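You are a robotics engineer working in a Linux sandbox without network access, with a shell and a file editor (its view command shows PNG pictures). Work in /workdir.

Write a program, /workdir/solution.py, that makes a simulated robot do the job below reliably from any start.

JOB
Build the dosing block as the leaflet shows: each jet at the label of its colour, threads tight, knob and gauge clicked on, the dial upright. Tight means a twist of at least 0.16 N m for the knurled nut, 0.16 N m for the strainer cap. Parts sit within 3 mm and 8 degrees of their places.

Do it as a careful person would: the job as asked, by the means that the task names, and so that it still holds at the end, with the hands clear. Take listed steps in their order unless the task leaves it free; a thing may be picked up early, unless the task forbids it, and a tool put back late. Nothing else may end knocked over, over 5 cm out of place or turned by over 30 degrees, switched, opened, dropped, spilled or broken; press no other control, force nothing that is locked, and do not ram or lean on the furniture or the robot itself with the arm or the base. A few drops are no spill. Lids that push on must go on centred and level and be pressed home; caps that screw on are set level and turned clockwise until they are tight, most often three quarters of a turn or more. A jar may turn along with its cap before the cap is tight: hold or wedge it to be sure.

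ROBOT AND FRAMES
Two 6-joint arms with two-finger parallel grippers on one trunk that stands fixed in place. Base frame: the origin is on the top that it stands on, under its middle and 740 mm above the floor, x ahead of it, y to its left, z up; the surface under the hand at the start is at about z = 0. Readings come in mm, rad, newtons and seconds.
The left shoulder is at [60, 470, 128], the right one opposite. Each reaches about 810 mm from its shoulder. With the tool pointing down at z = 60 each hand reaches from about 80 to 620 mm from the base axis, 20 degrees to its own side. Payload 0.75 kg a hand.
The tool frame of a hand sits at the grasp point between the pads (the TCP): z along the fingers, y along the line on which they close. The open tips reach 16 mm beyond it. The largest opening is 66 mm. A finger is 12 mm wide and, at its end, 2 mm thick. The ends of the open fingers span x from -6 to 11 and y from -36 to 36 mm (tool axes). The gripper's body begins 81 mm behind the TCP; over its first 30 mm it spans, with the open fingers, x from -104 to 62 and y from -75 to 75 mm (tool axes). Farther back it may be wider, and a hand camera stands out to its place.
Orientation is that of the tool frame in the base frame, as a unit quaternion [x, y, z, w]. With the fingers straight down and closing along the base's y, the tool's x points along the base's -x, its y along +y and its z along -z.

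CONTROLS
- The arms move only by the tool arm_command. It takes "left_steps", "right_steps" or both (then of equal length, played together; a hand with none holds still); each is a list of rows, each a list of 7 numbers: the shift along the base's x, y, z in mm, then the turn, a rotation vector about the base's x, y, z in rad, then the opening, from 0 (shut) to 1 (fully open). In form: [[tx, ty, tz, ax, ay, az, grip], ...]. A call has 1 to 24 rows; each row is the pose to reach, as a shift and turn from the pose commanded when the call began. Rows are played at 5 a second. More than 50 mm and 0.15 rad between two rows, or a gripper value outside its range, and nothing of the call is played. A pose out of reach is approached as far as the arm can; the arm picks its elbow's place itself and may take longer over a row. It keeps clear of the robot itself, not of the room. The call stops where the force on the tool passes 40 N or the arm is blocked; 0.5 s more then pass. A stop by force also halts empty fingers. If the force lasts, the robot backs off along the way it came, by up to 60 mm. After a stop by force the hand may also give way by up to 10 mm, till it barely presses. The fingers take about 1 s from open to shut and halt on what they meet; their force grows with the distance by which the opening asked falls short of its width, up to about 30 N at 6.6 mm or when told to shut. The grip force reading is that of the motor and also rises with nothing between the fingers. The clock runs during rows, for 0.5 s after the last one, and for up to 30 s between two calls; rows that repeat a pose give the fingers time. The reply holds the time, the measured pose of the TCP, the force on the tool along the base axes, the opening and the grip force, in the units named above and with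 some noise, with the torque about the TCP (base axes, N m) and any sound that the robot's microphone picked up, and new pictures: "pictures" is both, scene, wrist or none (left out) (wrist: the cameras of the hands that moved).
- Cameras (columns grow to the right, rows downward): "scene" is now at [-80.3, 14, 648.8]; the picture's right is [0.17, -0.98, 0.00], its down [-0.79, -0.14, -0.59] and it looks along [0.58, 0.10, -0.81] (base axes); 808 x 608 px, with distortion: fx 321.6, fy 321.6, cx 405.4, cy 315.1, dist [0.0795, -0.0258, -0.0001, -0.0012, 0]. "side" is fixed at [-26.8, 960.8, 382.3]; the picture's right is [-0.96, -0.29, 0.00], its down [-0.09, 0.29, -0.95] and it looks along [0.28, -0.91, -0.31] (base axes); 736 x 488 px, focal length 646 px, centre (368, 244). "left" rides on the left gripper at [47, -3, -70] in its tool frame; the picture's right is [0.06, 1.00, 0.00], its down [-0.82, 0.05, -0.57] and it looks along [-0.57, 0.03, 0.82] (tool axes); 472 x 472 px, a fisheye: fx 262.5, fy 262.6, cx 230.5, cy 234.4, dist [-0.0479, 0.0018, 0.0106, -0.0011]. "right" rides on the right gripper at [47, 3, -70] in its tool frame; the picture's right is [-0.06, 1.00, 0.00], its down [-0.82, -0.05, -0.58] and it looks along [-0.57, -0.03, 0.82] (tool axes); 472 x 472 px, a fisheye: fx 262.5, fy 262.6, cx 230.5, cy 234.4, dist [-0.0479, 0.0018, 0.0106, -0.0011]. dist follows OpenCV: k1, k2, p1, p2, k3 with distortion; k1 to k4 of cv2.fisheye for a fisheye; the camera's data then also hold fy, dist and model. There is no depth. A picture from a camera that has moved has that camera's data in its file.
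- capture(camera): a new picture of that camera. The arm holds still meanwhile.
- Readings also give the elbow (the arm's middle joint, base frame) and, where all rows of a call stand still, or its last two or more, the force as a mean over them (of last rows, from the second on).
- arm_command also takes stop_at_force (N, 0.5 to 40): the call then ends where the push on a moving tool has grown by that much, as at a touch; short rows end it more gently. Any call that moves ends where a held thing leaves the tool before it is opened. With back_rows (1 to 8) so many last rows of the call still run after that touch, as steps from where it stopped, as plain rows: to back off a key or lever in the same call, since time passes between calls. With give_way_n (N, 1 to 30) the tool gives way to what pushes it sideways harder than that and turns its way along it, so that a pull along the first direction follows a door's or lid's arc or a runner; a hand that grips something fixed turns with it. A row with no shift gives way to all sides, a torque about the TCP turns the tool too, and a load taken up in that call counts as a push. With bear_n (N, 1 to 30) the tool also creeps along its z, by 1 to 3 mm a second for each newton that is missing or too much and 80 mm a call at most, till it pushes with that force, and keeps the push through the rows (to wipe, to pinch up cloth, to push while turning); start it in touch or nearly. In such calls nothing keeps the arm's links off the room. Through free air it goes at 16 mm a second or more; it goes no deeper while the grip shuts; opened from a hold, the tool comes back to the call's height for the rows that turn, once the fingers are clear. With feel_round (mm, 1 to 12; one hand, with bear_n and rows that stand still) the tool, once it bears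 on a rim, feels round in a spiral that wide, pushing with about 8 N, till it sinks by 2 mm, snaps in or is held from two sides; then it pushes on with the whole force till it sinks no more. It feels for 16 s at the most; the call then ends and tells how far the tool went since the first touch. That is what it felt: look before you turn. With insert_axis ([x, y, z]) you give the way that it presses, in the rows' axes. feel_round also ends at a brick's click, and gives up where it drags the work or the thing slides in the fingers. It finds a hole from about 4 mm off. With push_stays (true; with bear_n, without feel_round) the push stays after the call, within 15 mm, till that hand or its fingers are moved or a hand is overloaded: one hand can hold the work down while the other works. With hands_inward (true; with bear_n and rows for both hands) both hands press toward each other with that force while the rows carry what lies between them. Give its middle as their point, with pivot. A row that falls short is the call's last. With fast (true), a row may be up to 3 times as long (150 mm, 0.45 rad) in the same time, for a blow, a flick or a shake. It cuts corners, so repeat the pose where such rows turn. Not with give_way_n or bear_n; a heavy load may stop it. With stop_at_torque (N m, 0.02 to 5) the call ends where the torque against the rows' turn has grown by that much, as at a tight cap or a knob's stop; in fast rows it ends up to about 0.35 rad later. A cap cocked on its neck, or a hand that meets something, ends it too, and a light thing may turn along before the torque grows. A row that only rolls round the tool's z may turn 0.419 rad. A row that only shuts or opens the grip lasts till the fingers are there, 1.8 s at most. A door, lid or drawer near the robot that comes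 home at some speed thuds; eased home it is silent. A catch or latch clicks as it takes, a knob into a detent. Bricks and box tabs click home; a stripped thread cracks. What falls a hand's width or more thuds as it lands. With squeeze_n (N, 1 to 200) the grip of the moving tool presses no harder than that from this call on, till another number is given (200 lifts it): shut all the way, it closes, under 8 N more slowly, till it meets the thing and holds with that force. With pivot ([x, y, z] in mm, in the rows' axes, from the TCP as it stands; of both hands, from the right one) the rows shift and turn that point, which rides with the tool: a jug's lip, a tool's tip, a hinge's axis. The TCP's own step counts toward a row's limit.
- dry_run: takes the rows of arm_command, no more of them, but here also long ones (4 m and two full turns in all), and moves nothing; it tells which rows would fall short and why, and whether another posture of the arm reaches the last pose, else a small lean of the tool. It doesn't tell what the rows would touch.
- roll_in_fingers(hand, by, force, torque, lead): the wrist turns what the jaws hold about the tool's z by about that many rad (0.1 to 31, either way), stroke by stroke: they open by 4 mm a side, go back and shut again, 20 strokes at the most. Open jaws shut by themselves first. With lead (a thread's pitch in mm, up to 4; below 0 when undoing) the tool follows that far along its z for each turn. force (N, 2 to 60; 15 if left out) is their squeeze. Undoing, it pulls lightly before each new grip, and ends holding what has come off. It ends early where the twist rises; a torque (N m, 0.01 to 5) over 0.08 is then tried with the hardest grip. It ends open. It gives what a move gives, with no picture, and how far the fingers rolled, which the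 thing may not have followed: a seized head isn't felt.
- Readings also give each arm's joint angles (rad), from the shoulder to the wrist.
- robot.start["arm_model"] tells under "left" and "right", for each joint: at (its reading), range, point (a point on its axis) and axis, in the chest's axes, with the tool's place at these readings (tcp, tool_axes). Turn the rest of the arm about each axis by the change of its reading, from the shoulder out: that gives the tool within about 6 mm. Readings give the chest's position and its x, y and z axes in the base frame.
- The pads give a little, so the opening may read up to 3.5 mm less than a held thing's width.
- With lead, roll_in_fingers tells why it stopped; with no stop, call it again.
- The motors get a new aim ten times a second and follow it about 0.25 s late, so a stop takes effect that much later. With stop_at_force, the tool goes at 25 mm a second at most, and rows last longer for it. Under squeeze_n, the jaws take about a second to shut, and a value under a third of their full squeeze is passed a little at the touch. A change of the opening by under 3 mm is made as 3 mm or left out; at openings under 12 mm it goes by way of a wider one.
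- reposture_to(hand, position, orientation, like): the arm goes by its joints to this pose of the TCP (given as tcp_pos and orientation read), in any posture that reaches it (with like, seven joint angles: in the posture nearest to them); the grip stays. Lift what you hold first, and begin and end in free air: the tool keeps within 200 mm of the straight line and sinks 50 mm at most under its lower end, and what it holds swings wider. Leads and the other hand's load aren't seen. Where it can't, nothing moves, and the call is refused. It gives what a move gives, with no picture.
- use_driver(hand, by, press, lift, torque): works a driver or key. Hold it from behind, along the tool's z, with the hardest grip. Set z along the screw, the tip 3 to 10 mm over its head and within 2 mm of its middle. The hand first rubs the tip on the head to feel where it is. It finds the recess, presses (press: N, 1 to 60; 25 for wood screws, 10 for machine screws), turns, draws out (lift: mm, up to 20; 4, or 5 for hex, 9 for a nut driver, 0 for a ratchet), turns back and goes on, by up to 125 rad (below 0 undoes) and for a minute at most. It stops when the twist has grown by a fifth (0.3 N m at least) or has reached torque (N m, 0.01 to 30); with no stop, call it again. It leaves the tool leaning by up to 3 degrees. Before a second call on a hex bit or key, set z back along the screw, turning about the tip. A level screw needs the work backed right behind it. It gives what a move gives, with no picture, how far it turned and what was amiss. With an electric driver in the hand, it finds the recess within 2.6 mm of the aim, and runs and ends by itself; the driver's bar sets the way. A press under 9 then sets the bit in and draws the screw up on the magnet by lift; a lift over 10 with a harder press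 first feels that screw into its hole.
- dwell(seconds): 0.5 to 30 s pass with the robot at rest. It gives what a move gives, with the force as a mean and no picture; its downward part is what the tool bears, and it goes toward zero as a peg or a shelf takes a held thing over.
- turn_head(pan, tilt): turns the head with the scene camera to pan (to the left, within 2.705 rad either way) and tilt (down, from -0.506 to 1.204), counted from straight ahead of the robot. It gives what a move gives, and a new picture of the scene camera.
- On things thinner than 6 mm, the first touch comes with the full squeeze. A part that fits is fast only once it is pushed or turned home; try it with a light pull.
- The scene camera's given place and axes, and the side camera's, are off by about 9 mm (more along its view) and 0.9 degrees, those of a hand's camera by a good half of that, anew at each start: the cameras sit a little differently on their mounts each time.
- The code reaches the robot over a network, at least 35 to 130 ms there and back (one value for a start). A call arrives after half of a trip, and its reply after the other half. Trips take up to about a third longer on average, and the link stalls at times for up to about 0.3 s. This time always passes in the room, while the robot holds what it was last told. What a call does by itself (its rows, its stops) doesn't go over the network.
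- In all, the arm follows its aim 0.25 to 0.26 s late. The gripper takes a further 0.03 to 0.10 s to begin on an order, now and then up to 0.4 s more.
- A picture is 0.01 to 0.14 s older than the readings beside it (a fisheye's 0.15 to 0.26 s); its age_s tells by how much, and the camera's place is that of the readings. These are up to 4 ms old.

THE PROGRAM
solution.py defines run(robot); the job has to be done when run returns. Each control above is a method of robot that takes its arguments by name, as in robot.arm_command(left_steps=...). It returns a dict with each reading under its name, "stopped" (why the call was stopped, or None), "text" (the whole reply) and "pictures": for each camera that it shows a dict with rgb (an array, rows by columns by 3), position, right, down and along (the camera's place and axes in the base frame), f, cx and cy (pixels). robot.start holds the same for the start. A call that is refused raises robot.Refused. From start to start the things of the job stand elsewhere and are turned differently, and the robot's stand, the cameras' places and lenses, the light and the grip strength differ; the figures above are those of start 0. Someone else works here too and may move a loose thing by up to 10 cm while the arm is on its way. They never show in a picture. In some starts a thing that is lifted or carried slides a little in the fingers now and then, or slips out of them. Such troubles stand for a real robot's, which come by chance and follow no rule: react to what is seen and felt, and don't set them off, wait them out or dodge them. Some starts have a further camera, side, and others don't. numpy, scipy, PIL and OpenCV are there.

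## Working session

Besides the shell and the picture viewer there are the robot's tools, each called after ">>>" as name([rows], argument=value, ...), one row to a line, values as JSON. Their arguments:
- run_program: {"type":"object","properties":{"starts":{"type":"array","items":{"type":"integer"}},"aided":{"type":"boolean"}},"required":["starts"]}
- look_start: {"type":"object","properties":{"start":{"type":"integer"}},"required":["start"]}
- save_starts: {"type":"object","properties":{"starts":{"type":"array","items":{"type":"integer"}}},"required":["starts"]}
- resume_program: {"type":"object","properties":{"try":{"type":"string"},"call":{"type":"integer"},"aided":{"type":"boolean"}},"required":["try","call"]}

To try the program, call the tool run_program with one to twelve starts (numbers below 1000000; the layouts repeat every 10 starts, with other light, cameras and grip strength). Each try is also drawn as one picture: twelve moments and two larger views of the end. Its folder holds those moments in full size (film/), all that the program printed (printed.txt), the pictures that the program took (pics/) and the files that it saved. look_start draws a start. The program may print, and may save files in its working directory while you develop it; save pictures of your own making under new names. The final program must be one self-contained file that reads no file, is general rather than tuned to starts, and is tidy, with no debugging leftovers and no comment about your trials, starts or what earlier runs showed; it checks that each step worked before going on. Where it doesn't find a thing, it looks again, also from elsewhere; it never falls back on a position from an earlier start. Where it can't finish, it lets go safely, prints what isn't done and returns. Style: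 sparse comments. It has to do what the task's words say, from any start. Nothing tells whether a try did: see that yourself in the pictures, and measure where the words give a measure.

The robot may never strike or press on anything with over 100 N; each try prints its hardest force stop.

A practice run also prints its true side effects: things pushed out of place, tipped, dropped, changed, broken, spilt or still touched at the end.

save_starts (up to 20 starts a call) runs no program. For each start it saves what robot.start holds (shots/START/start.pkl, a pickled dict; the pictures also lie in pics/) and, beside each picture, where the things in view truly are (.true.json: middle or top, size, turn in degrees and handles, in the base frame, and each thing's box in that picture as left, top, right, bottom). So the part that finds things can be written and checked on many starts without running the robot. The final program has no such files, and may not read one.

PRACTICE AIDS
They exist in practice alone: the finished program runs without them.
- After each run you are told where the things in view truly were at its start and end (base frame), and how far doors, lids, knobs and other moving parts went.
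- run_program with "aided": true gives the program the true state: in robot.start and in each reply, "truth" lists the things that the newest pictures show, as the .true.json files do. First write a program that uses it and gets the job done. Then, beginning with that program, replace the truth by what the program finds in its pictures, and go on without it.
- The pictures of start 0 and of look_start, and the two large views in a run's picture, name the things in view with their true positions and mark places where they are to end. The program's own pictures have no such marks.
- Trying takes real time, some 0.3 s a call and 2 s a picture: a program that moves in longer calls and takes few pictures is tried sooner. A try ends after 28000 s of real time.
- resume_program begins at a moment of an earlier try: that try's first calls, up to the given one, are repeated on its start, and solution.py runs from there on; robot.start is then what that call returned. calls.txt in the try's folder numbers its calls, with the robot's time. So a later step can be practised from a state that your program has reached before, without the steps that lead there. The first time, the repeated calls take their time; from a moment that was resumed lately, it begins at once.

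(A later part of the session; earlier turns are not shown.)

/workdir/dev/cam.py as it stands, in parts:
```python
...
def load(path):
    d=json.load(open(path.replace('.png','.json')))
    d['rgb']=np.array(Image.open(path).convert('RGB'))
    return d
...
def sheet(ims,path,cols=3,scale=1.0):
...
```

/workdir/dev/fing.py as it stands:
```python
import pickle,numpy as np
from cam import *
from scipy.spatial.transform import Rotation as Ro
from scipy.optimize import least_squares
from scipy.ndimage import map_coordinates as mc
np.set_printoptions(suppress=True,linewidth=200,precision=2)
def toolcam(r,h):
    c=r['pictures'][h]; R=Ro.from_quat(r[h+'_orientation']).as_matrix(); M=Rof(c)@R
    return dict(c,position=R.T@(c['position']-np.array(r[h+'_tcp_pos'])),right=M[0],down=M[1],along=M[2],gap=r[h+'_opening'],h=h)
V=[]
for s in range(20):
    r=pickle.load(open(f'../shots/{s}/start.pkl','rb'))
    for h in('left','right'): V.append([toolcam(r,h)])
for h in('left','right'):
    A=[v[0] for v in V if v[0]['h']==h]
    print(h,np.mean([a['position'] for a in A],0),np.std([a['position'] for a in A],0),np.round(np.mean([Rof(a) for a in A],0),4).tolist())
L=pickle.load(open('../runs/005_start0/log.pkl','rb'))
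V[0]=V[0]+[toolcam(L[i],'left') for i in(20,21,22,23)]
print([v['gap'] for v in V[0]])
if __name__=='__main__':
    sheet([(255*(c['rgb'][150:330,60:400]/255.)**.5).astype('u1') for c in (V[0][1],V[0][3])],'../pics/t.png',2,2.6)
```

View /workdir/start0/pics/000_scene.png

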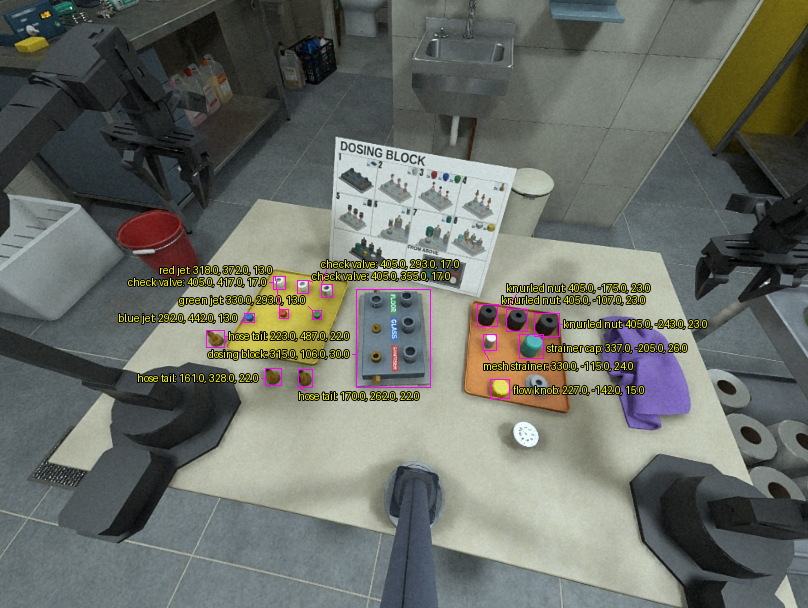

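```bash
cd /workdir; cat solution.py | head -80; cat dev/fing2.py; ls runs/00*/ | head -80; cat shots/0/pics/000_scene.true.json | head -c 3500
```

```text
import numpy as np, pickle
from scipy.spatial.transform import Rotation as Ro
DOWN=np.diag([-1.,1,-1])
def Rz(a): return Ro.from_rotvec([0,0,a]).as_matrix()
def Ry(a): return Ro.from_rotvec([0,a,0]).as_matrix()
def Rx(a): return Ro.from_rotvec([a,0,0]).as_matrix()
LOG=[]
def keep(tag,r,**k):
    LOG.append(dict(r,tag=tag,**k))
def dump():
    pickle.dump(LOG,open('log.pkl','wb'))
class Arm:
    def __init__(s,robot,h):
        s.r=robot; s.h=h; s.last=robot.start
        s.p=np.array(robot.start[h+'_tcp_pos'],float); s.R=Ro.from_quat(robot.start[h+'_orientation']).as_matrix(); s.g=robot.start[h+'_opening']/66
    def rows(s,rows,tag='',pic='none',quiet=False,**k):
        rows=[[float(x) for x in r] for r in rows]
        r=s.r.arm_command(**{s.h+'_steps':rows},pictures=pic,**k); s.last=r
        s.p=s.p+rows[-1][:3]; s.R=Ro.from_rotvec(rows[-1][3:6]).as_matrix()@s.R
        e=np.array(r[s.h+'_tcp_pos'])-s.p
        er=Ro.from_matrix(Ro.from_quat(r[s.h+'_orientation']).as_matrix()@s.R.T).as_rotvec()
        if not quiet: print(s.h[0],tag,np.round(s.p,1),'err',np.round(e,1),np.round(np.degrees(er),2),r[s.h+'_ft_force'],r['stopped'] or '')
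        keep(tag,r,hand=s.h,cp=s.p.copy(),cR=s.R.copy())
        return r
    def go(s,p,R=None,pic='none',hold=1,tag='',**k):
        p=np.array(p,float); R=s.R if R is None else R
        d=p-s.p; w=Ro.from_matrix(R@s.R.T).as_rotvec()
        n=int(max(1,np.ceil(np.linalg.norm(d)/35),np.ceil(np.linalg.norm(w)/0.14)))
        if n+hold>24:
            s.go(s.p+d/2,Ro.from_rotvec(w/2).as_matrix()@s.R); return s.go(p,R,pic,hold,tag,**k)
        rows=[[*(d*i/n),*(w*i/n),s.g] for i in range(1,n+1)]; rows+=rows[-1:]*hold
        return s.rows(rows,tag,pic,**k)
import numpy as np
from scipy.spatial.transform import Rotation as Ro
J=[0,1,3,4,5,6]
class Kin:
    def __init__(s,start,h):
        m=start['arm_model'][h]; C=np.array(start['chest axes']).T; c=np.array(start['chest position'])
        s.at=np.array(m['at'])[J]; s.pt=np.array(m['point'])[J]@C.T+c; ax=np.array(m['axis'])[J]@C.T
        s.ax=ax/np.linalg.norm(ax,axis=1)[:,None]; s.tcp=C@m['tcp']+c; s.R0=Ro.from_matrix(C@np.array(m['tool_axes']).T).as_matrix()
        s.range=np.array(m['range'])[J]
    def fk(s,q,jac=False):
        R=np.eye(3); t=np.zeros(3); A=[];P=[]
        for a,p,d in zip(s.ax,s.pt,q-s.at):
            A.append(R@a); P.append(R@p+t)
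            r=Ro.from_rotvec(a*d).as_matrix(); t=t+R@(p-r@p); R=R@r
        p=R@s.tcp+t
        if jac:
            A=np.array(A); return p,R@s.R0,np.vstack([np.cross(A,p-np.array(P)).T,A.T])
        return p,R@s.R0
    def ik(s,p,R,q):
        q=np.array(q,float)
        for _ in range(30):
            a,B,Jm=s.fk(q,True); e=np.r_[p-a,Ro.from_matrix(R@B.T).as_rotvec()]
            d=np.linalg.solve(Jm,e); q+=d*min(1,0.4/max(abs(d).max(),1e-9))
            if abs(d).max()<1e-7: break
        return q
def run(robot):
    keep('start',robot.start)
    L=Arm(robot,'left'); L.R=DOWN
    _r=L.rows; L.rows=lambda rows,tag='',pic='none',**k:_r(rows,tag,pic,True,**k)
    L.go([280,640,260],Rz(0.3)@DOWN)
    L.go([90,700,230],Rz(0.3)@DOWN,hold=3)
    keep('side',robot.capture(camera='side'))
    L.go([90,700,230],Rz(0.3+1.57)@DOWN,hold=3)
    keep('side',robot.capture(camera='side'))
    L.g=0.4; L.go(L.p,hold=6)
    keep('side',robot.capture(camera='side'))
    L.g=0; L.go(L.p,hold=6)
    keep('side',robot.capture(camera='side'))
    dump()
from fing import *
N='xa xb zt kb yb t0 ka m y0'.split(); g=np.array([5,-5,16,.42,0,1,.42,.4,0.])
def model(g,gap):
    xa,xb,zt,kb,yb,t0,ka,m,y0=g; P=[];T=[];O=[]
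    for s in(-1,1):
        for a,b,n,o in(((xa,0,zt),(xb,0,zt),5,(0,-1,0)),((xb,0,zt),(xb-kb*36,yb,zt-36),14,(0,-1,0)),((xa,t0,zt),(xa+ka*22,t0+m*22,zt-22),14,(1,0,1))):
            t=np.linspace(0,1,n+2)[1:-1,None]; f=np.array([1,s,1])
            P.append((np.array(a)*(1-t)+np.array(b)*t+[0,gap/2+y0,0])*f); T.append(np.tile((np.array(b)-a)*f/20,(n,1))); O.append(np.tile(o*f,(n,1)))
    return map(np.concatenate,(P,T,O))
def moved(c,x):
    R=Rof(c)@Ro.from_rotvec(x[3:]).as_matrix().T
    return dict(c,position=np.array([47.3,-3 if c['h']=='left' else 3,-70.3])+x[:3],right=R[0],down=R[1],along=R[2])
def measure(c,g,reach):
    P,T,O=model(g,c['gap']); uv=proj(c,P); t=proj(c,P+T*.1)-uv; n=np.c_[t[:,1],-t[:,0]]; n/=np.linalg.norm(n,axis=1)[:,None]
    n*=np.sign(((proj(c,P+O*.1)-uv)*n).sum(1))[:,None]
    s=np.arange(-reach-1,reach+1.01,.25); X=uv[:,None]+n[:,None]*s[None,:,None]
    pr=mc(c['sm'],[X[...,1],X[...,0]],order=1); r=(pr[:,6:]-pr[:,:-6])*(pr[:,:-6]<110); s=s[3:-3]
    k=r.argmax(1); i=np.arange(len(k)); kk=np.clip(k,1,len(s)-2)
    a,b,cc=r[i,kk-1],r[i,kk],r[i,kk+1]; off=s[kk]+.25*np.clip(.5*(a-cc)/np.minimum(a-2*b+cc,-1e-6),-1,1)
    return uv+n*off[:,None],n,(b>12)&(k==kk)
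PR=np.array([1/3,1/3,1/3,1/.007,1/.007,1/.007])*.3
X=[]
for v in V:
    for c in v: c['sm']=cv2.GaussianBlur(c['rgb'].astype('f4').max(2),(0,0),.7)
    x=np.zeros(6)
    for reach in(35,25,15,8,4):
        c=v[0]; uv,n,ok=measure(moved(c,x),g,reach); P=next(model(g,66))
        x=least_squares(lambda x:np.r_[((proj(moved(c,x),P[ok])-uv[ok])*n[ok]).sum(1),x*PR*3],x,loss='soft_l1',f_scale=reach/6,x_scale=1/PR).x
    X.append(x)
X=np.array(X)
for it in range(8):
    M=[[measure(moved(c,x),g,4 if it<4 else 2) for c in v] for v,x in zip(V,X)]
    def one(g,x,v,m): return np.concatenate([((proj(moved(c,x),next(model(g,c['gap']))[ok])-uv[ok])*n[ok]).sum(1) for c,(uv,n,ok) in zip(v,m)])
    H=np.eye(len(g))*.01; H[2,2]=1e6; bb=np.zeros(len(g)); per=[]
    for v,x,m in zip(V,X,M):
        r=one(g,x,v,m); w=1/(1+(r/(1.5 if it<3 else .5))**2)
        A=np.array([(one(g+e*1e-3,x,v,m)-r)/1e-3 for e in np.eye(len(g))]).T; B=np.array([(one(g,x+e*1e-5,v,m)-r)/1e-5 for e in np.eye(6)]).T
        Bi=np.linalg.inv(B.T@(B*w[:,None])+np.diag(PR**2)); AB=A.T@(B*w[:,None]); br=B.T@(w*r)+PR**2*x
        H+=A.T@(A*w[:,None])-AB@Bi@AB.T; bb+=A.T@(w*r)-AB@Bi@br; per.append((Bi,AB,br,np.median(abs(r))))
    dg=-np.linalg.solve(H,bb); g=g+dg
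    X=np.array([x-Bi@(br+AB.T@dg) for x,(Bi,AB,br,_) in zip(X,per)])
print(dict(zip(N,np.round(g,2).tolist()))); print('res',np.array([p[3] for p in per]))
Xd=X*[1,1,1,57.3,57.3,57.3]; print(Xd[:2],'\nmean',Xd.mean(0),'std',Xd.std(0),'max',abs(Xd).max(0))
runs/002_start1/:
pics

runs/003_start0/:
calls.txt
film
film.png
pics
printed.txt
solution.py

runs/004_start0/:
calls.txt
film
film.png
log.pkl
pics
printed.txt
solution.py

runs/005_start0/:
calls.txt
film
film.png
log.pkl
pics
printed.txt
solution.py

runs/006_start0/:
calls.txt
film
film.png
log.pkl
pics
printed.txt
solution.py

runs/007_start0/:
calls.txt
film
film.png
log.pkl
pics
printed.txt
solution.py
{"time_s": 0.0, "things": [{"name": "dosing block", "centre": [315.0, 106.0, 30.0], "size": [250.0, 156.0, 60.0], "yaw": -166.0, "tilt": 0, "foot_top_z": [0.0, 60.0], "box": [356, 289, 430, 387]}, {"name": "check valve", "centre": [405.0, 417.0, 17.0], "size": [25.0, 25.0, 26.0], "yaw": -90.0, "tilt": 0, "foot_top_z": [4.0, 30.0], "box": [273, 276, 285, 289]}, {"name": "green jet", "centre": [330.0, 293.0, 13.0], "size": [18.0, 18.0, 17.0], "yaw": -90.0, "tilt": 0, "foot_top_z": [4.0, 21.0], "box": [312, 310, 321, 319]}, {"name": "hose tail", "centre": [223.0, 487.0, 22.0], "size": [26.0, 26.0, 43.0], "yaw": 121.0, "tilt": 0, "foot_top_z": [0.0, 43.0], "box": [206, 330, 224, 347]}, {"name": "check valve", "centre": [405.0, 355.0, 17.0], "size": [25.0, 25.0, 26.0], "yaw": -90.0, "tilt": 0, "foot_top_z": [4.0, 30.0], "box": [297, 280, 308, 293]}, {"name": "blue jet", "centre": [292.0, 442.0, 13.0], "size": [18.0, 18.0, 17.0], "yaw": 66.0, "tilt": 0, "foot_top_z": [4.0, 21.0], "box": [244, 313, 254, 322]}, {"name": "hose tail", "centre": [161.0, 328.0, 22.0], "size": [26.0, 26.0, 43.0], "yaw": 124.0, "tilt": 0, "foot_top_z":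 [0.0, 43.0], "box": [265, 368, 281, 385]}, {"name": "check valve", "centre": [405.0, 293.0, 17.0], "size": [25.0, 25.0, 26.0], "yaw": -90.0, "tilt": 0, "foot_top_z": [4.0, 30.0], "box": [321, 284, 332, 297]}, {"name": "red jet", "centre": [318.0, 372.0, 13.0], "size": [18.0, 18.0, 17.0], "yaw": 178.0, "tilt": 0, "foot_top_z": [4.0, 21.0], "box": [279, 309, 288, 318]}, {"name": "hose tail", "centre": [170.0, 262.0, 22.0], "size": [26.0, 26.0, 43.0], "yaw": 39.0, "tilt": 0, "foot_top_z": [0.0, 43.0], "box": [298, 369, 312, 387]}, {"name": "mesh strainer", "centre": [330.0, -115.0, 24.0], "size": [20.0, 20.0, 40.0], "yaw": -90.0, "tilt": 0, "foot_top_z": [4.0, 44.0], "box": [483, 334, 496, 350]}, {"name": "knurled nut", "centre": [405.0, -107.0, 23.0], "size": [38.0, 38.0, 38.0], "yaw": -90.0, "tilt": 0, "foot_top_z": [4.0, 42.0], "box": [477, 304, 497, 326]}, {"name": "knurled nut", "centre": [405.0, -175.0, 23.0], "size": [38.0, 38.0, 38.0], "yaw": -90.0, "tilt": 0, "foot_top_z": [4.0, 42.0], "box": [506, 309, 527, 331]}, {"name": "knurled nut", "centre": [405.0, -243.0, 23.0], "size": [38.0, 38.0, 38.0], "yaw": -90.0, "tilt": 0, "foot_top_z": [4.0, 42.0], "box": [534, 313, 559, 336]}, {"name": "strainer cap", "centre": [337.0, -205.0, 26.0], "size": [38.0, 38.0, 44.0], "yaw": -4.0, "tilt": 0, "foot_top_z": [4.0, 48.0], "box": [519, 334, 543, 358]}, {"name": "flow knob", "centre": [227.0, -142.0, 15.0], "size": [34.0, 34.0, 21.0], "yaw": 34.0, "tilt": 0, "foot_top_z": [4.0, 25.0], "box": [490, 379, 509, 398]}]}
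```

```bash
cd /workdir/dev; cat > v1.py <<'E'
import pickle,numpy as np
from cam import *
L=pickle.load(open('../runs/005_start0/log.pkl','rb'))
for i,r in enumerate(L):
    if r.get('pictures'):
        h=r.get('hand'); print(i,r['tag'],h,list(r['pictures']),r.get(f'{h}_tcp_pos'),r.get(f'{h}_opening'))
g=lambda i:[v for k,v in L[i]['pictures'].items() if k in('left','right')][0]['rgb']
sheet([g(i) for i in (6,8,10,12,14,17)],'/tmp/a.png',3,1.0)
sheet([g(i) for i in (27,30,31,32,33,35)],'/tmp/b.png',3,1.0)
E
python v1.py; ls ../runs/003_start0/pics ../pics | head -40
```

```text
0 start None ['scene', 'right', 'left', 'side'] None None
2 block left ['left'] [313.0, 108.2, 146.6] 66.0
3 block left ['left'] [313.2, 105.8, 141.4] 66.0
4 block left ['left'] [314.4, 201.5, 147.4] 66.0
5 block left ['left'] [313.8, 173.1, 87.5] 66.0
6 parts left ['left'] [327.9, 355.4, 155.7] 66.0
7 parts left ['left'] [383.2, 356.0, 65.2] 66.0
8 parts left ['left'] [303.3, 373.8, 53.9] 66.0
9 parts left ['left'] [168.8, 301.1, 86.1] 66.0
10 parts left ['left'] [385.4, 356.8, 64.0] 66.0
11 parts left ['left'] [302.8, 374.2, 54.3] 66.0
12 parts left ['left'] [168.7, 300.1, 86.5] 66.0
14 parts left ['left'] [373.8, 354.9, 65.4] 66.0
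15 parts left ['left'] [288.8, 371.1, 55.3] 66.0
17 parts left ['left'] [221.3, 439.3, 67.6] 66.0
20 fing left ['left'] [149.1, 171.0, 102.2] 66.0
21 fing left ['left'] [149.0, 171.4, 100.5] 50.2
22 fing left ['left'] [148.9, 171.7, 100.3] 33.0
23 fing left ['left'] [148.8, 171.9, 100.0] 15.8
24 fing left ['left'] [148.9, 171.8, 100.0] 0.0
25 fing left ['left'] [148.9, 171.9, 99.9] 66.0
27 parts right ['right'] [300.1, -151.4, 196.9] 66.0
28 block right ['right'] [280.2, -1.7, 166.9] 66.0
29 block right ['right'] [280.4, 17.6, 146.7] 66.0
30 parts right ['right'] [388.7, -177.7, 76.2] 66.0
31 parts right ['right'] [316.2, -162.1, 79.7] 66.0
32 parts right ['right'] [220.9, -174.2, 77.7] 66.0
33 parts right ['right'] [132.6, -200.5, 95.3] 66.0
35 parts right ['right'] [280.2, -117.3, 62.4] 66.0
38 parts right ['right'] [139.1, -270.3, 68.6] 66.0
../pics:
grip.png
scenes0.png
scenes1.png
scenes2.png
t.png
t2.png

../runs/003_start0/pics:
000_left.json
000_left.png
000_right.json
000_right.png
000_scene.json
000_scene.png
000_side.json
000_side.png
001_left.json
001_left.png
002_left.json
002_left.png
003_left.json
003_left.png
005_left.json
005_left.png
006_left.json
006_left.png
007_left.json
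007_left.png
011_right.json
011_right.png
013_right.json
013_right.png
014_right.json
014_right.png
015_right.json
015_right.png
017_right.json
017_right.png
018_right.json
```

View /tmp/a.png

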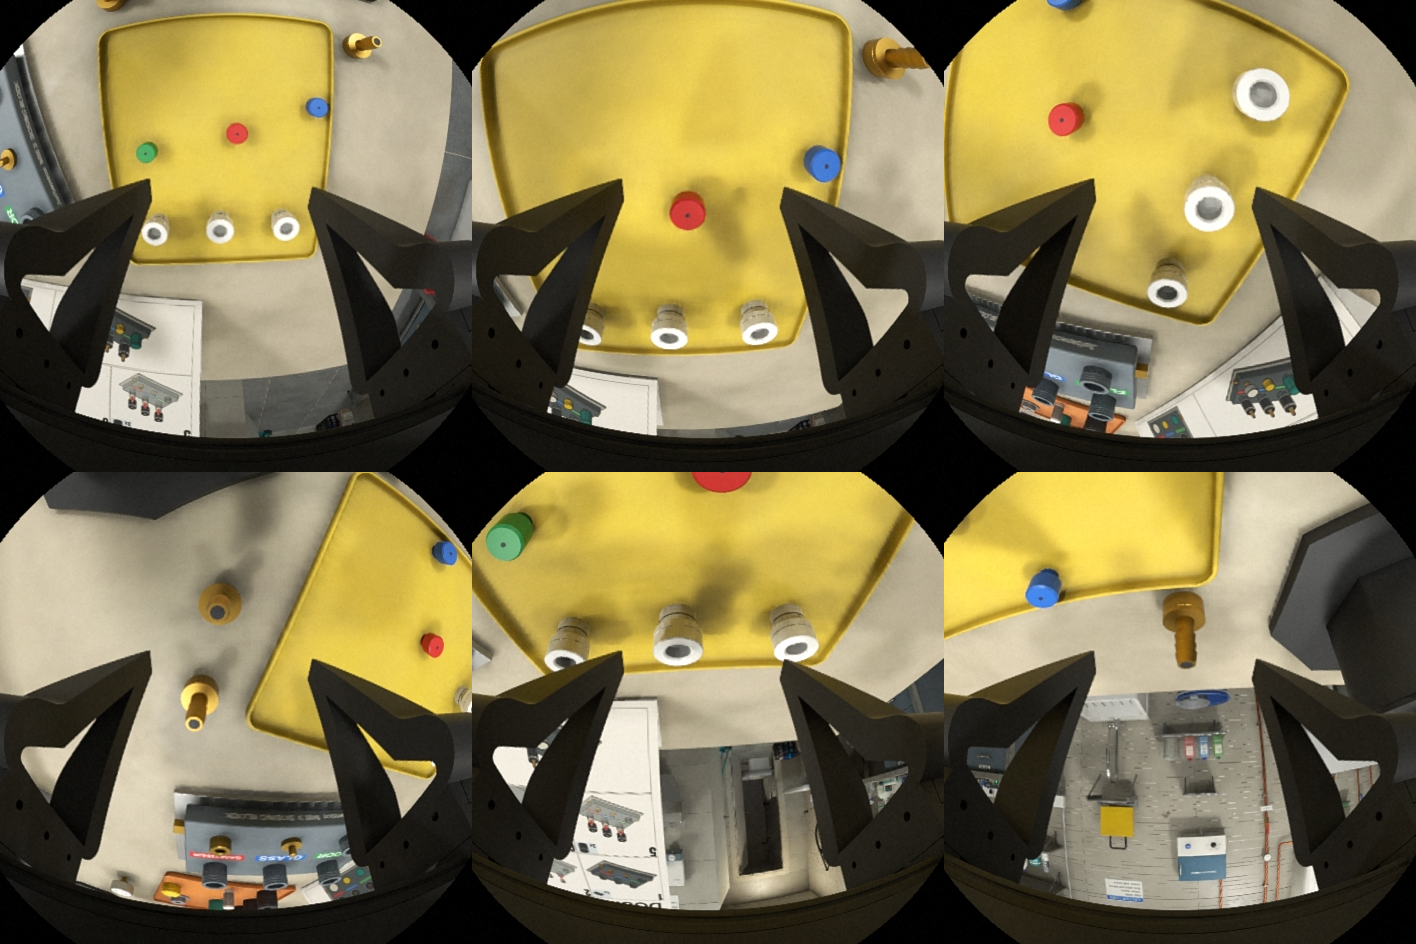

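View /tmp/b.png

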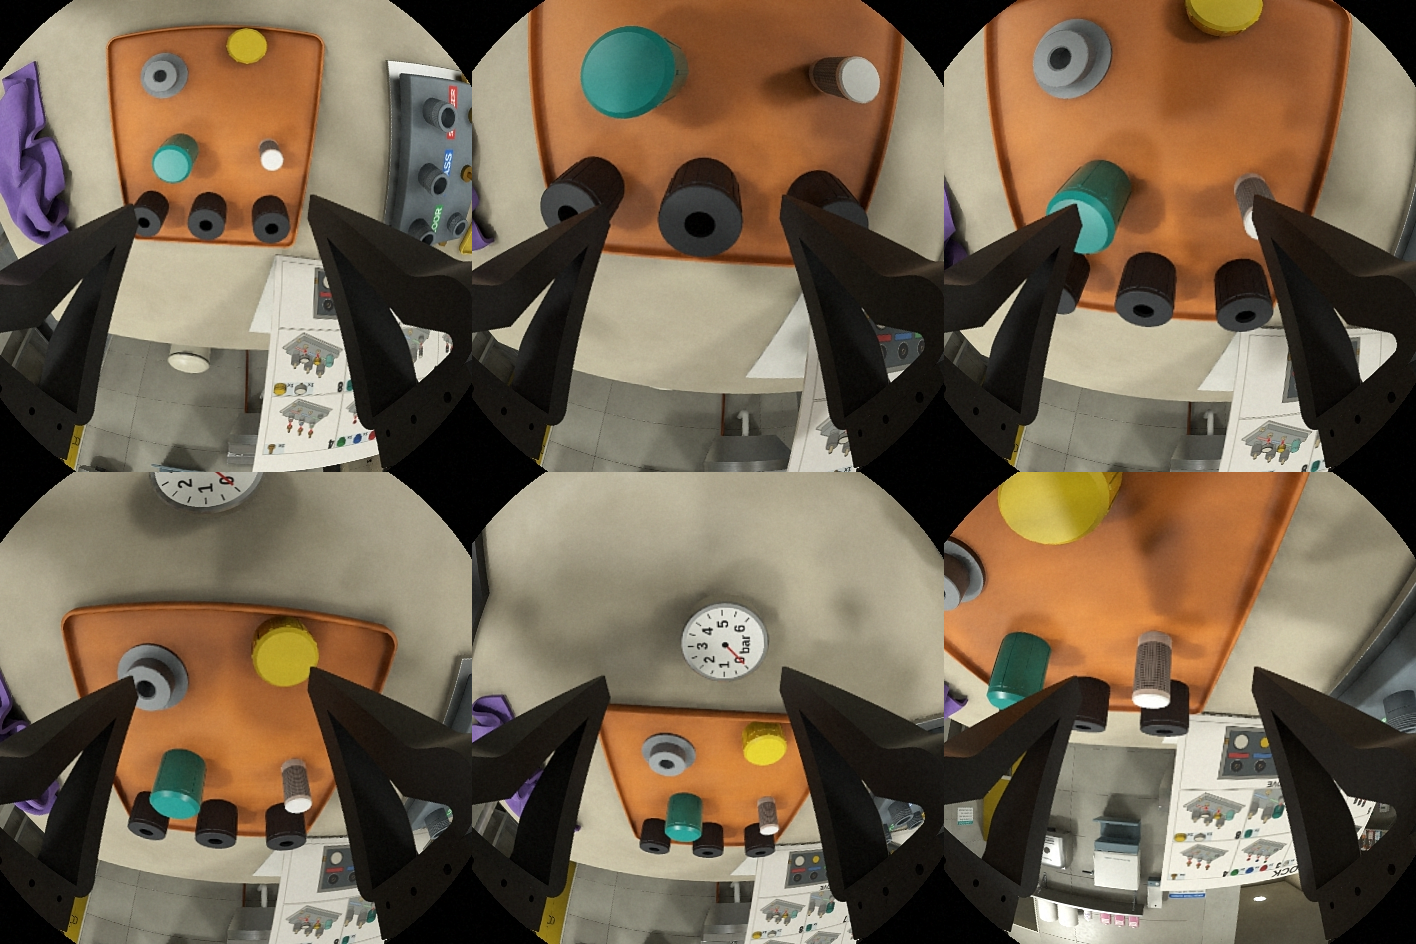

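```bash
cd /workdir/dev; ls ../runs/003_start0/pics/*.png | tr '\n' ' '; cat ../runs/003_start0/printed.txt | head -40; python - <<'E'
from cam import *
import glob
f=sorted(glob.glob('../runs/003_start0/pics/*_left.png')+glob.glob('../runs/003_start0/pics/*_right.png'))
sheet(f[2:14],'/tmp/a.png',4,0.7); print(f[2:14])
E
```

```text
../runs/003_start0/pics/000_left.png ../runs/003_start0/pics/000_right.png ../runs/003_start0/pics/000_scene.png ../runs/003_start0/pics/000_side.png ../runs/003_start0/pics/001_left.png ../runs/003_start0/pics/002_left.png ../runs/003_start0/pics/003_left.png ../runs/003_start0/pics/005_left.png ../runs/003_start0/pics/006_left.png ../runs/003_start0/pics/007_left.png ../runs/003_start0/pics/011_right.png ../runs/003_start0/pics/013_right.png ../runs/003_start0/pics/014_right.png ../runs/003_start0/pics/015_right.png ../runs/003_start0/pics/017_right.png ../runs/003_start0/pics/018_right.png ../runs/003_start0/pics/022_left.png ../runs/003_start0/pics/024_left.png ../runs/003_start0/pics/025_left.png ../runs/003_start0/pics/026_left.png ../runs/003_start0/pics/029_left.png ../runs/003_start0/pics/030_left.png ../runs/003_start0/pics/032_left.png ../runs/003_start0/pics/033_right.png ../runs/003_start0/pics/034_right.png ../runs/003_start0/pics/036_right.png ../runs/003_start0/pics/037_right.png ['Refused', 'start']
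left [584. 265. 249.] err [-0.6  0.3 -7.1] [0.44 0.64 0.18] [-12.8, 5.7, -5.2] None
left [524. 265. 179.] err [ -1.2  -0.1 -13.5] [ 0.83  1.11 -0.11] [11.7, -6.7, 1.3] None
left [464. 265. 109.] err [-2.2  1.7 -9.8] [0.92 0.87 0.01] [8.8, -5.1, -0.1] None
left [584. 160. 249.] err [-20.9  19.6 -27. ] [ 0.34 -0.17  0.05] [-7.2, 4.5, -0.8] None
left [524. 160. 179.] err [-22.7  20.6 -39.2] [ 1.28  0.98 -0.05] [11.5, -8.4, 1.6] None
left [464. 160. 109.] err [-23.2  21.3 -34.8] [1.36 0.76 0.19] [9.0, -7.2, -0.8] None
left [400. 160. 260.] err [-21.1  17.9 -36.3] [1.26 0.57 0.11] [0.9, 0.5, -4.1] None
left [350. 400. 260.] err [-20.3  17.5 -25.9] [0.11 0.   0.23] [8.4, -1.8, 3.4] None
right [584. -45. 249.] err [ -55.6 -122.2  -17.1] [-0.47  4.91  0.05] [-3.9, -4.2, -1.6] None
right [524. -45. 179.] err [ -54.9 -123.4  -28.9] [-1.28  5.83  0.05] [11.8, 10.1, 1.4] None
right [464. -45. 109.] err [ -56.4 -125.1  -24.1] [-1.36  5.6  -0.19] [9.1, 8.7, -0.2] None
right [584.  55. 249.] err [ -87.9 -149.6  -54.6] [-0.5   4.56  0.28] [-2.5, -2.6, 0.6] None
right [524.  55. 179.] err [ -88.8 -149.6  -64.9] [-1.54  5.49  0.25] [10.7, 12.9, 1.0] None
right [464.  55. 109.] err [ -88.8 -152.   -60.8] [-1.64  5.13  0.12] [7.7, 11.0, -2.8] None
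right [400.  55. 260.] err [ -84.3 -153.4  -65.3] [-1.83  5.04 -0.34] [-0.2, -0.1, -5.4] None
right [ 350. -300.  260.] err [ -83.3 -147.5  -49. ] [0.23 4.36 0.  ] [6.8, 0.4, 2.4] None
time_s: 33.3
left_tcp_pos: [327.8, 417.9, 233.4]
left_orientation: [-0.002, 1.0, 0.0, -0.002]
left_ft_force: [3.5, -0.2, -0.3]
left_wrist_torque: [0.03, -0.08, 0.02]
left_opening: 66.0
left_grip_force: 0.1
left_joint angles: [0.192, -0.283, 0.0, 1.852, 0.0, 1.576, 0.194]
left_elbow: [34.1, 474.9, 433.1]
right_tcp_pos: [266.7, -447.5, 211.0]
right_orientation: [0.0, 0.999, 0.002, -0.038]
right_ft_force: [6.8, 0.4, 2.4]
right_wrist_torque: [0.11, -0.23, -0.02]
right_opening: 66.0
right_grip_force: 0.1
right_joint angles: [0.098, -0.45, 0.0, 2.066, 0.01, 1.599, 0.098]
right_elbow: [-17.0, -478.0, 424.1]
right joints allow a turn about the tool's z of: [2.967, -3.142]
chest position: [-0.1, -0.1, 128.1]
chest axes: [[1.0, 0.0, 0.0], [0.0, 1.0, 0.0], [0.0, 0.0, 1.0]]
head pan, tilt: [0.175, 0.939]
left [300. 106. 200.] err [-23.4  20.5 -25.6] [ 0.69 -0.23 -0.11] [-4.5, 6.1, -3.1] None
left [380. 106. 130.] err [-23.8  20.7 -26.3] [0.92 0.   0.34] [-5.2, 7.2, -0.7] None
['../runs/003_start0/pics/001_left.png', '../runs/003_start0/pics/002_left.png', '../runs/003_start0/pics/003_left.png', '../runs/003_start0/pics/005_left.png', '../runs/003_start0/pics/006_left.png', '../runs/003_start0/pics/007_left.png', '../runs/003_start0/pics/011_right.png', '../runs/003_start0/pics/013_right.png', '../runs/003_start0/pics/014_right.png', '../runs/003_start0/pics/015_right.png', '../runs/003_start0/pics/017_right.png', '../runs/003_start0/pics/018_right.png']
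```

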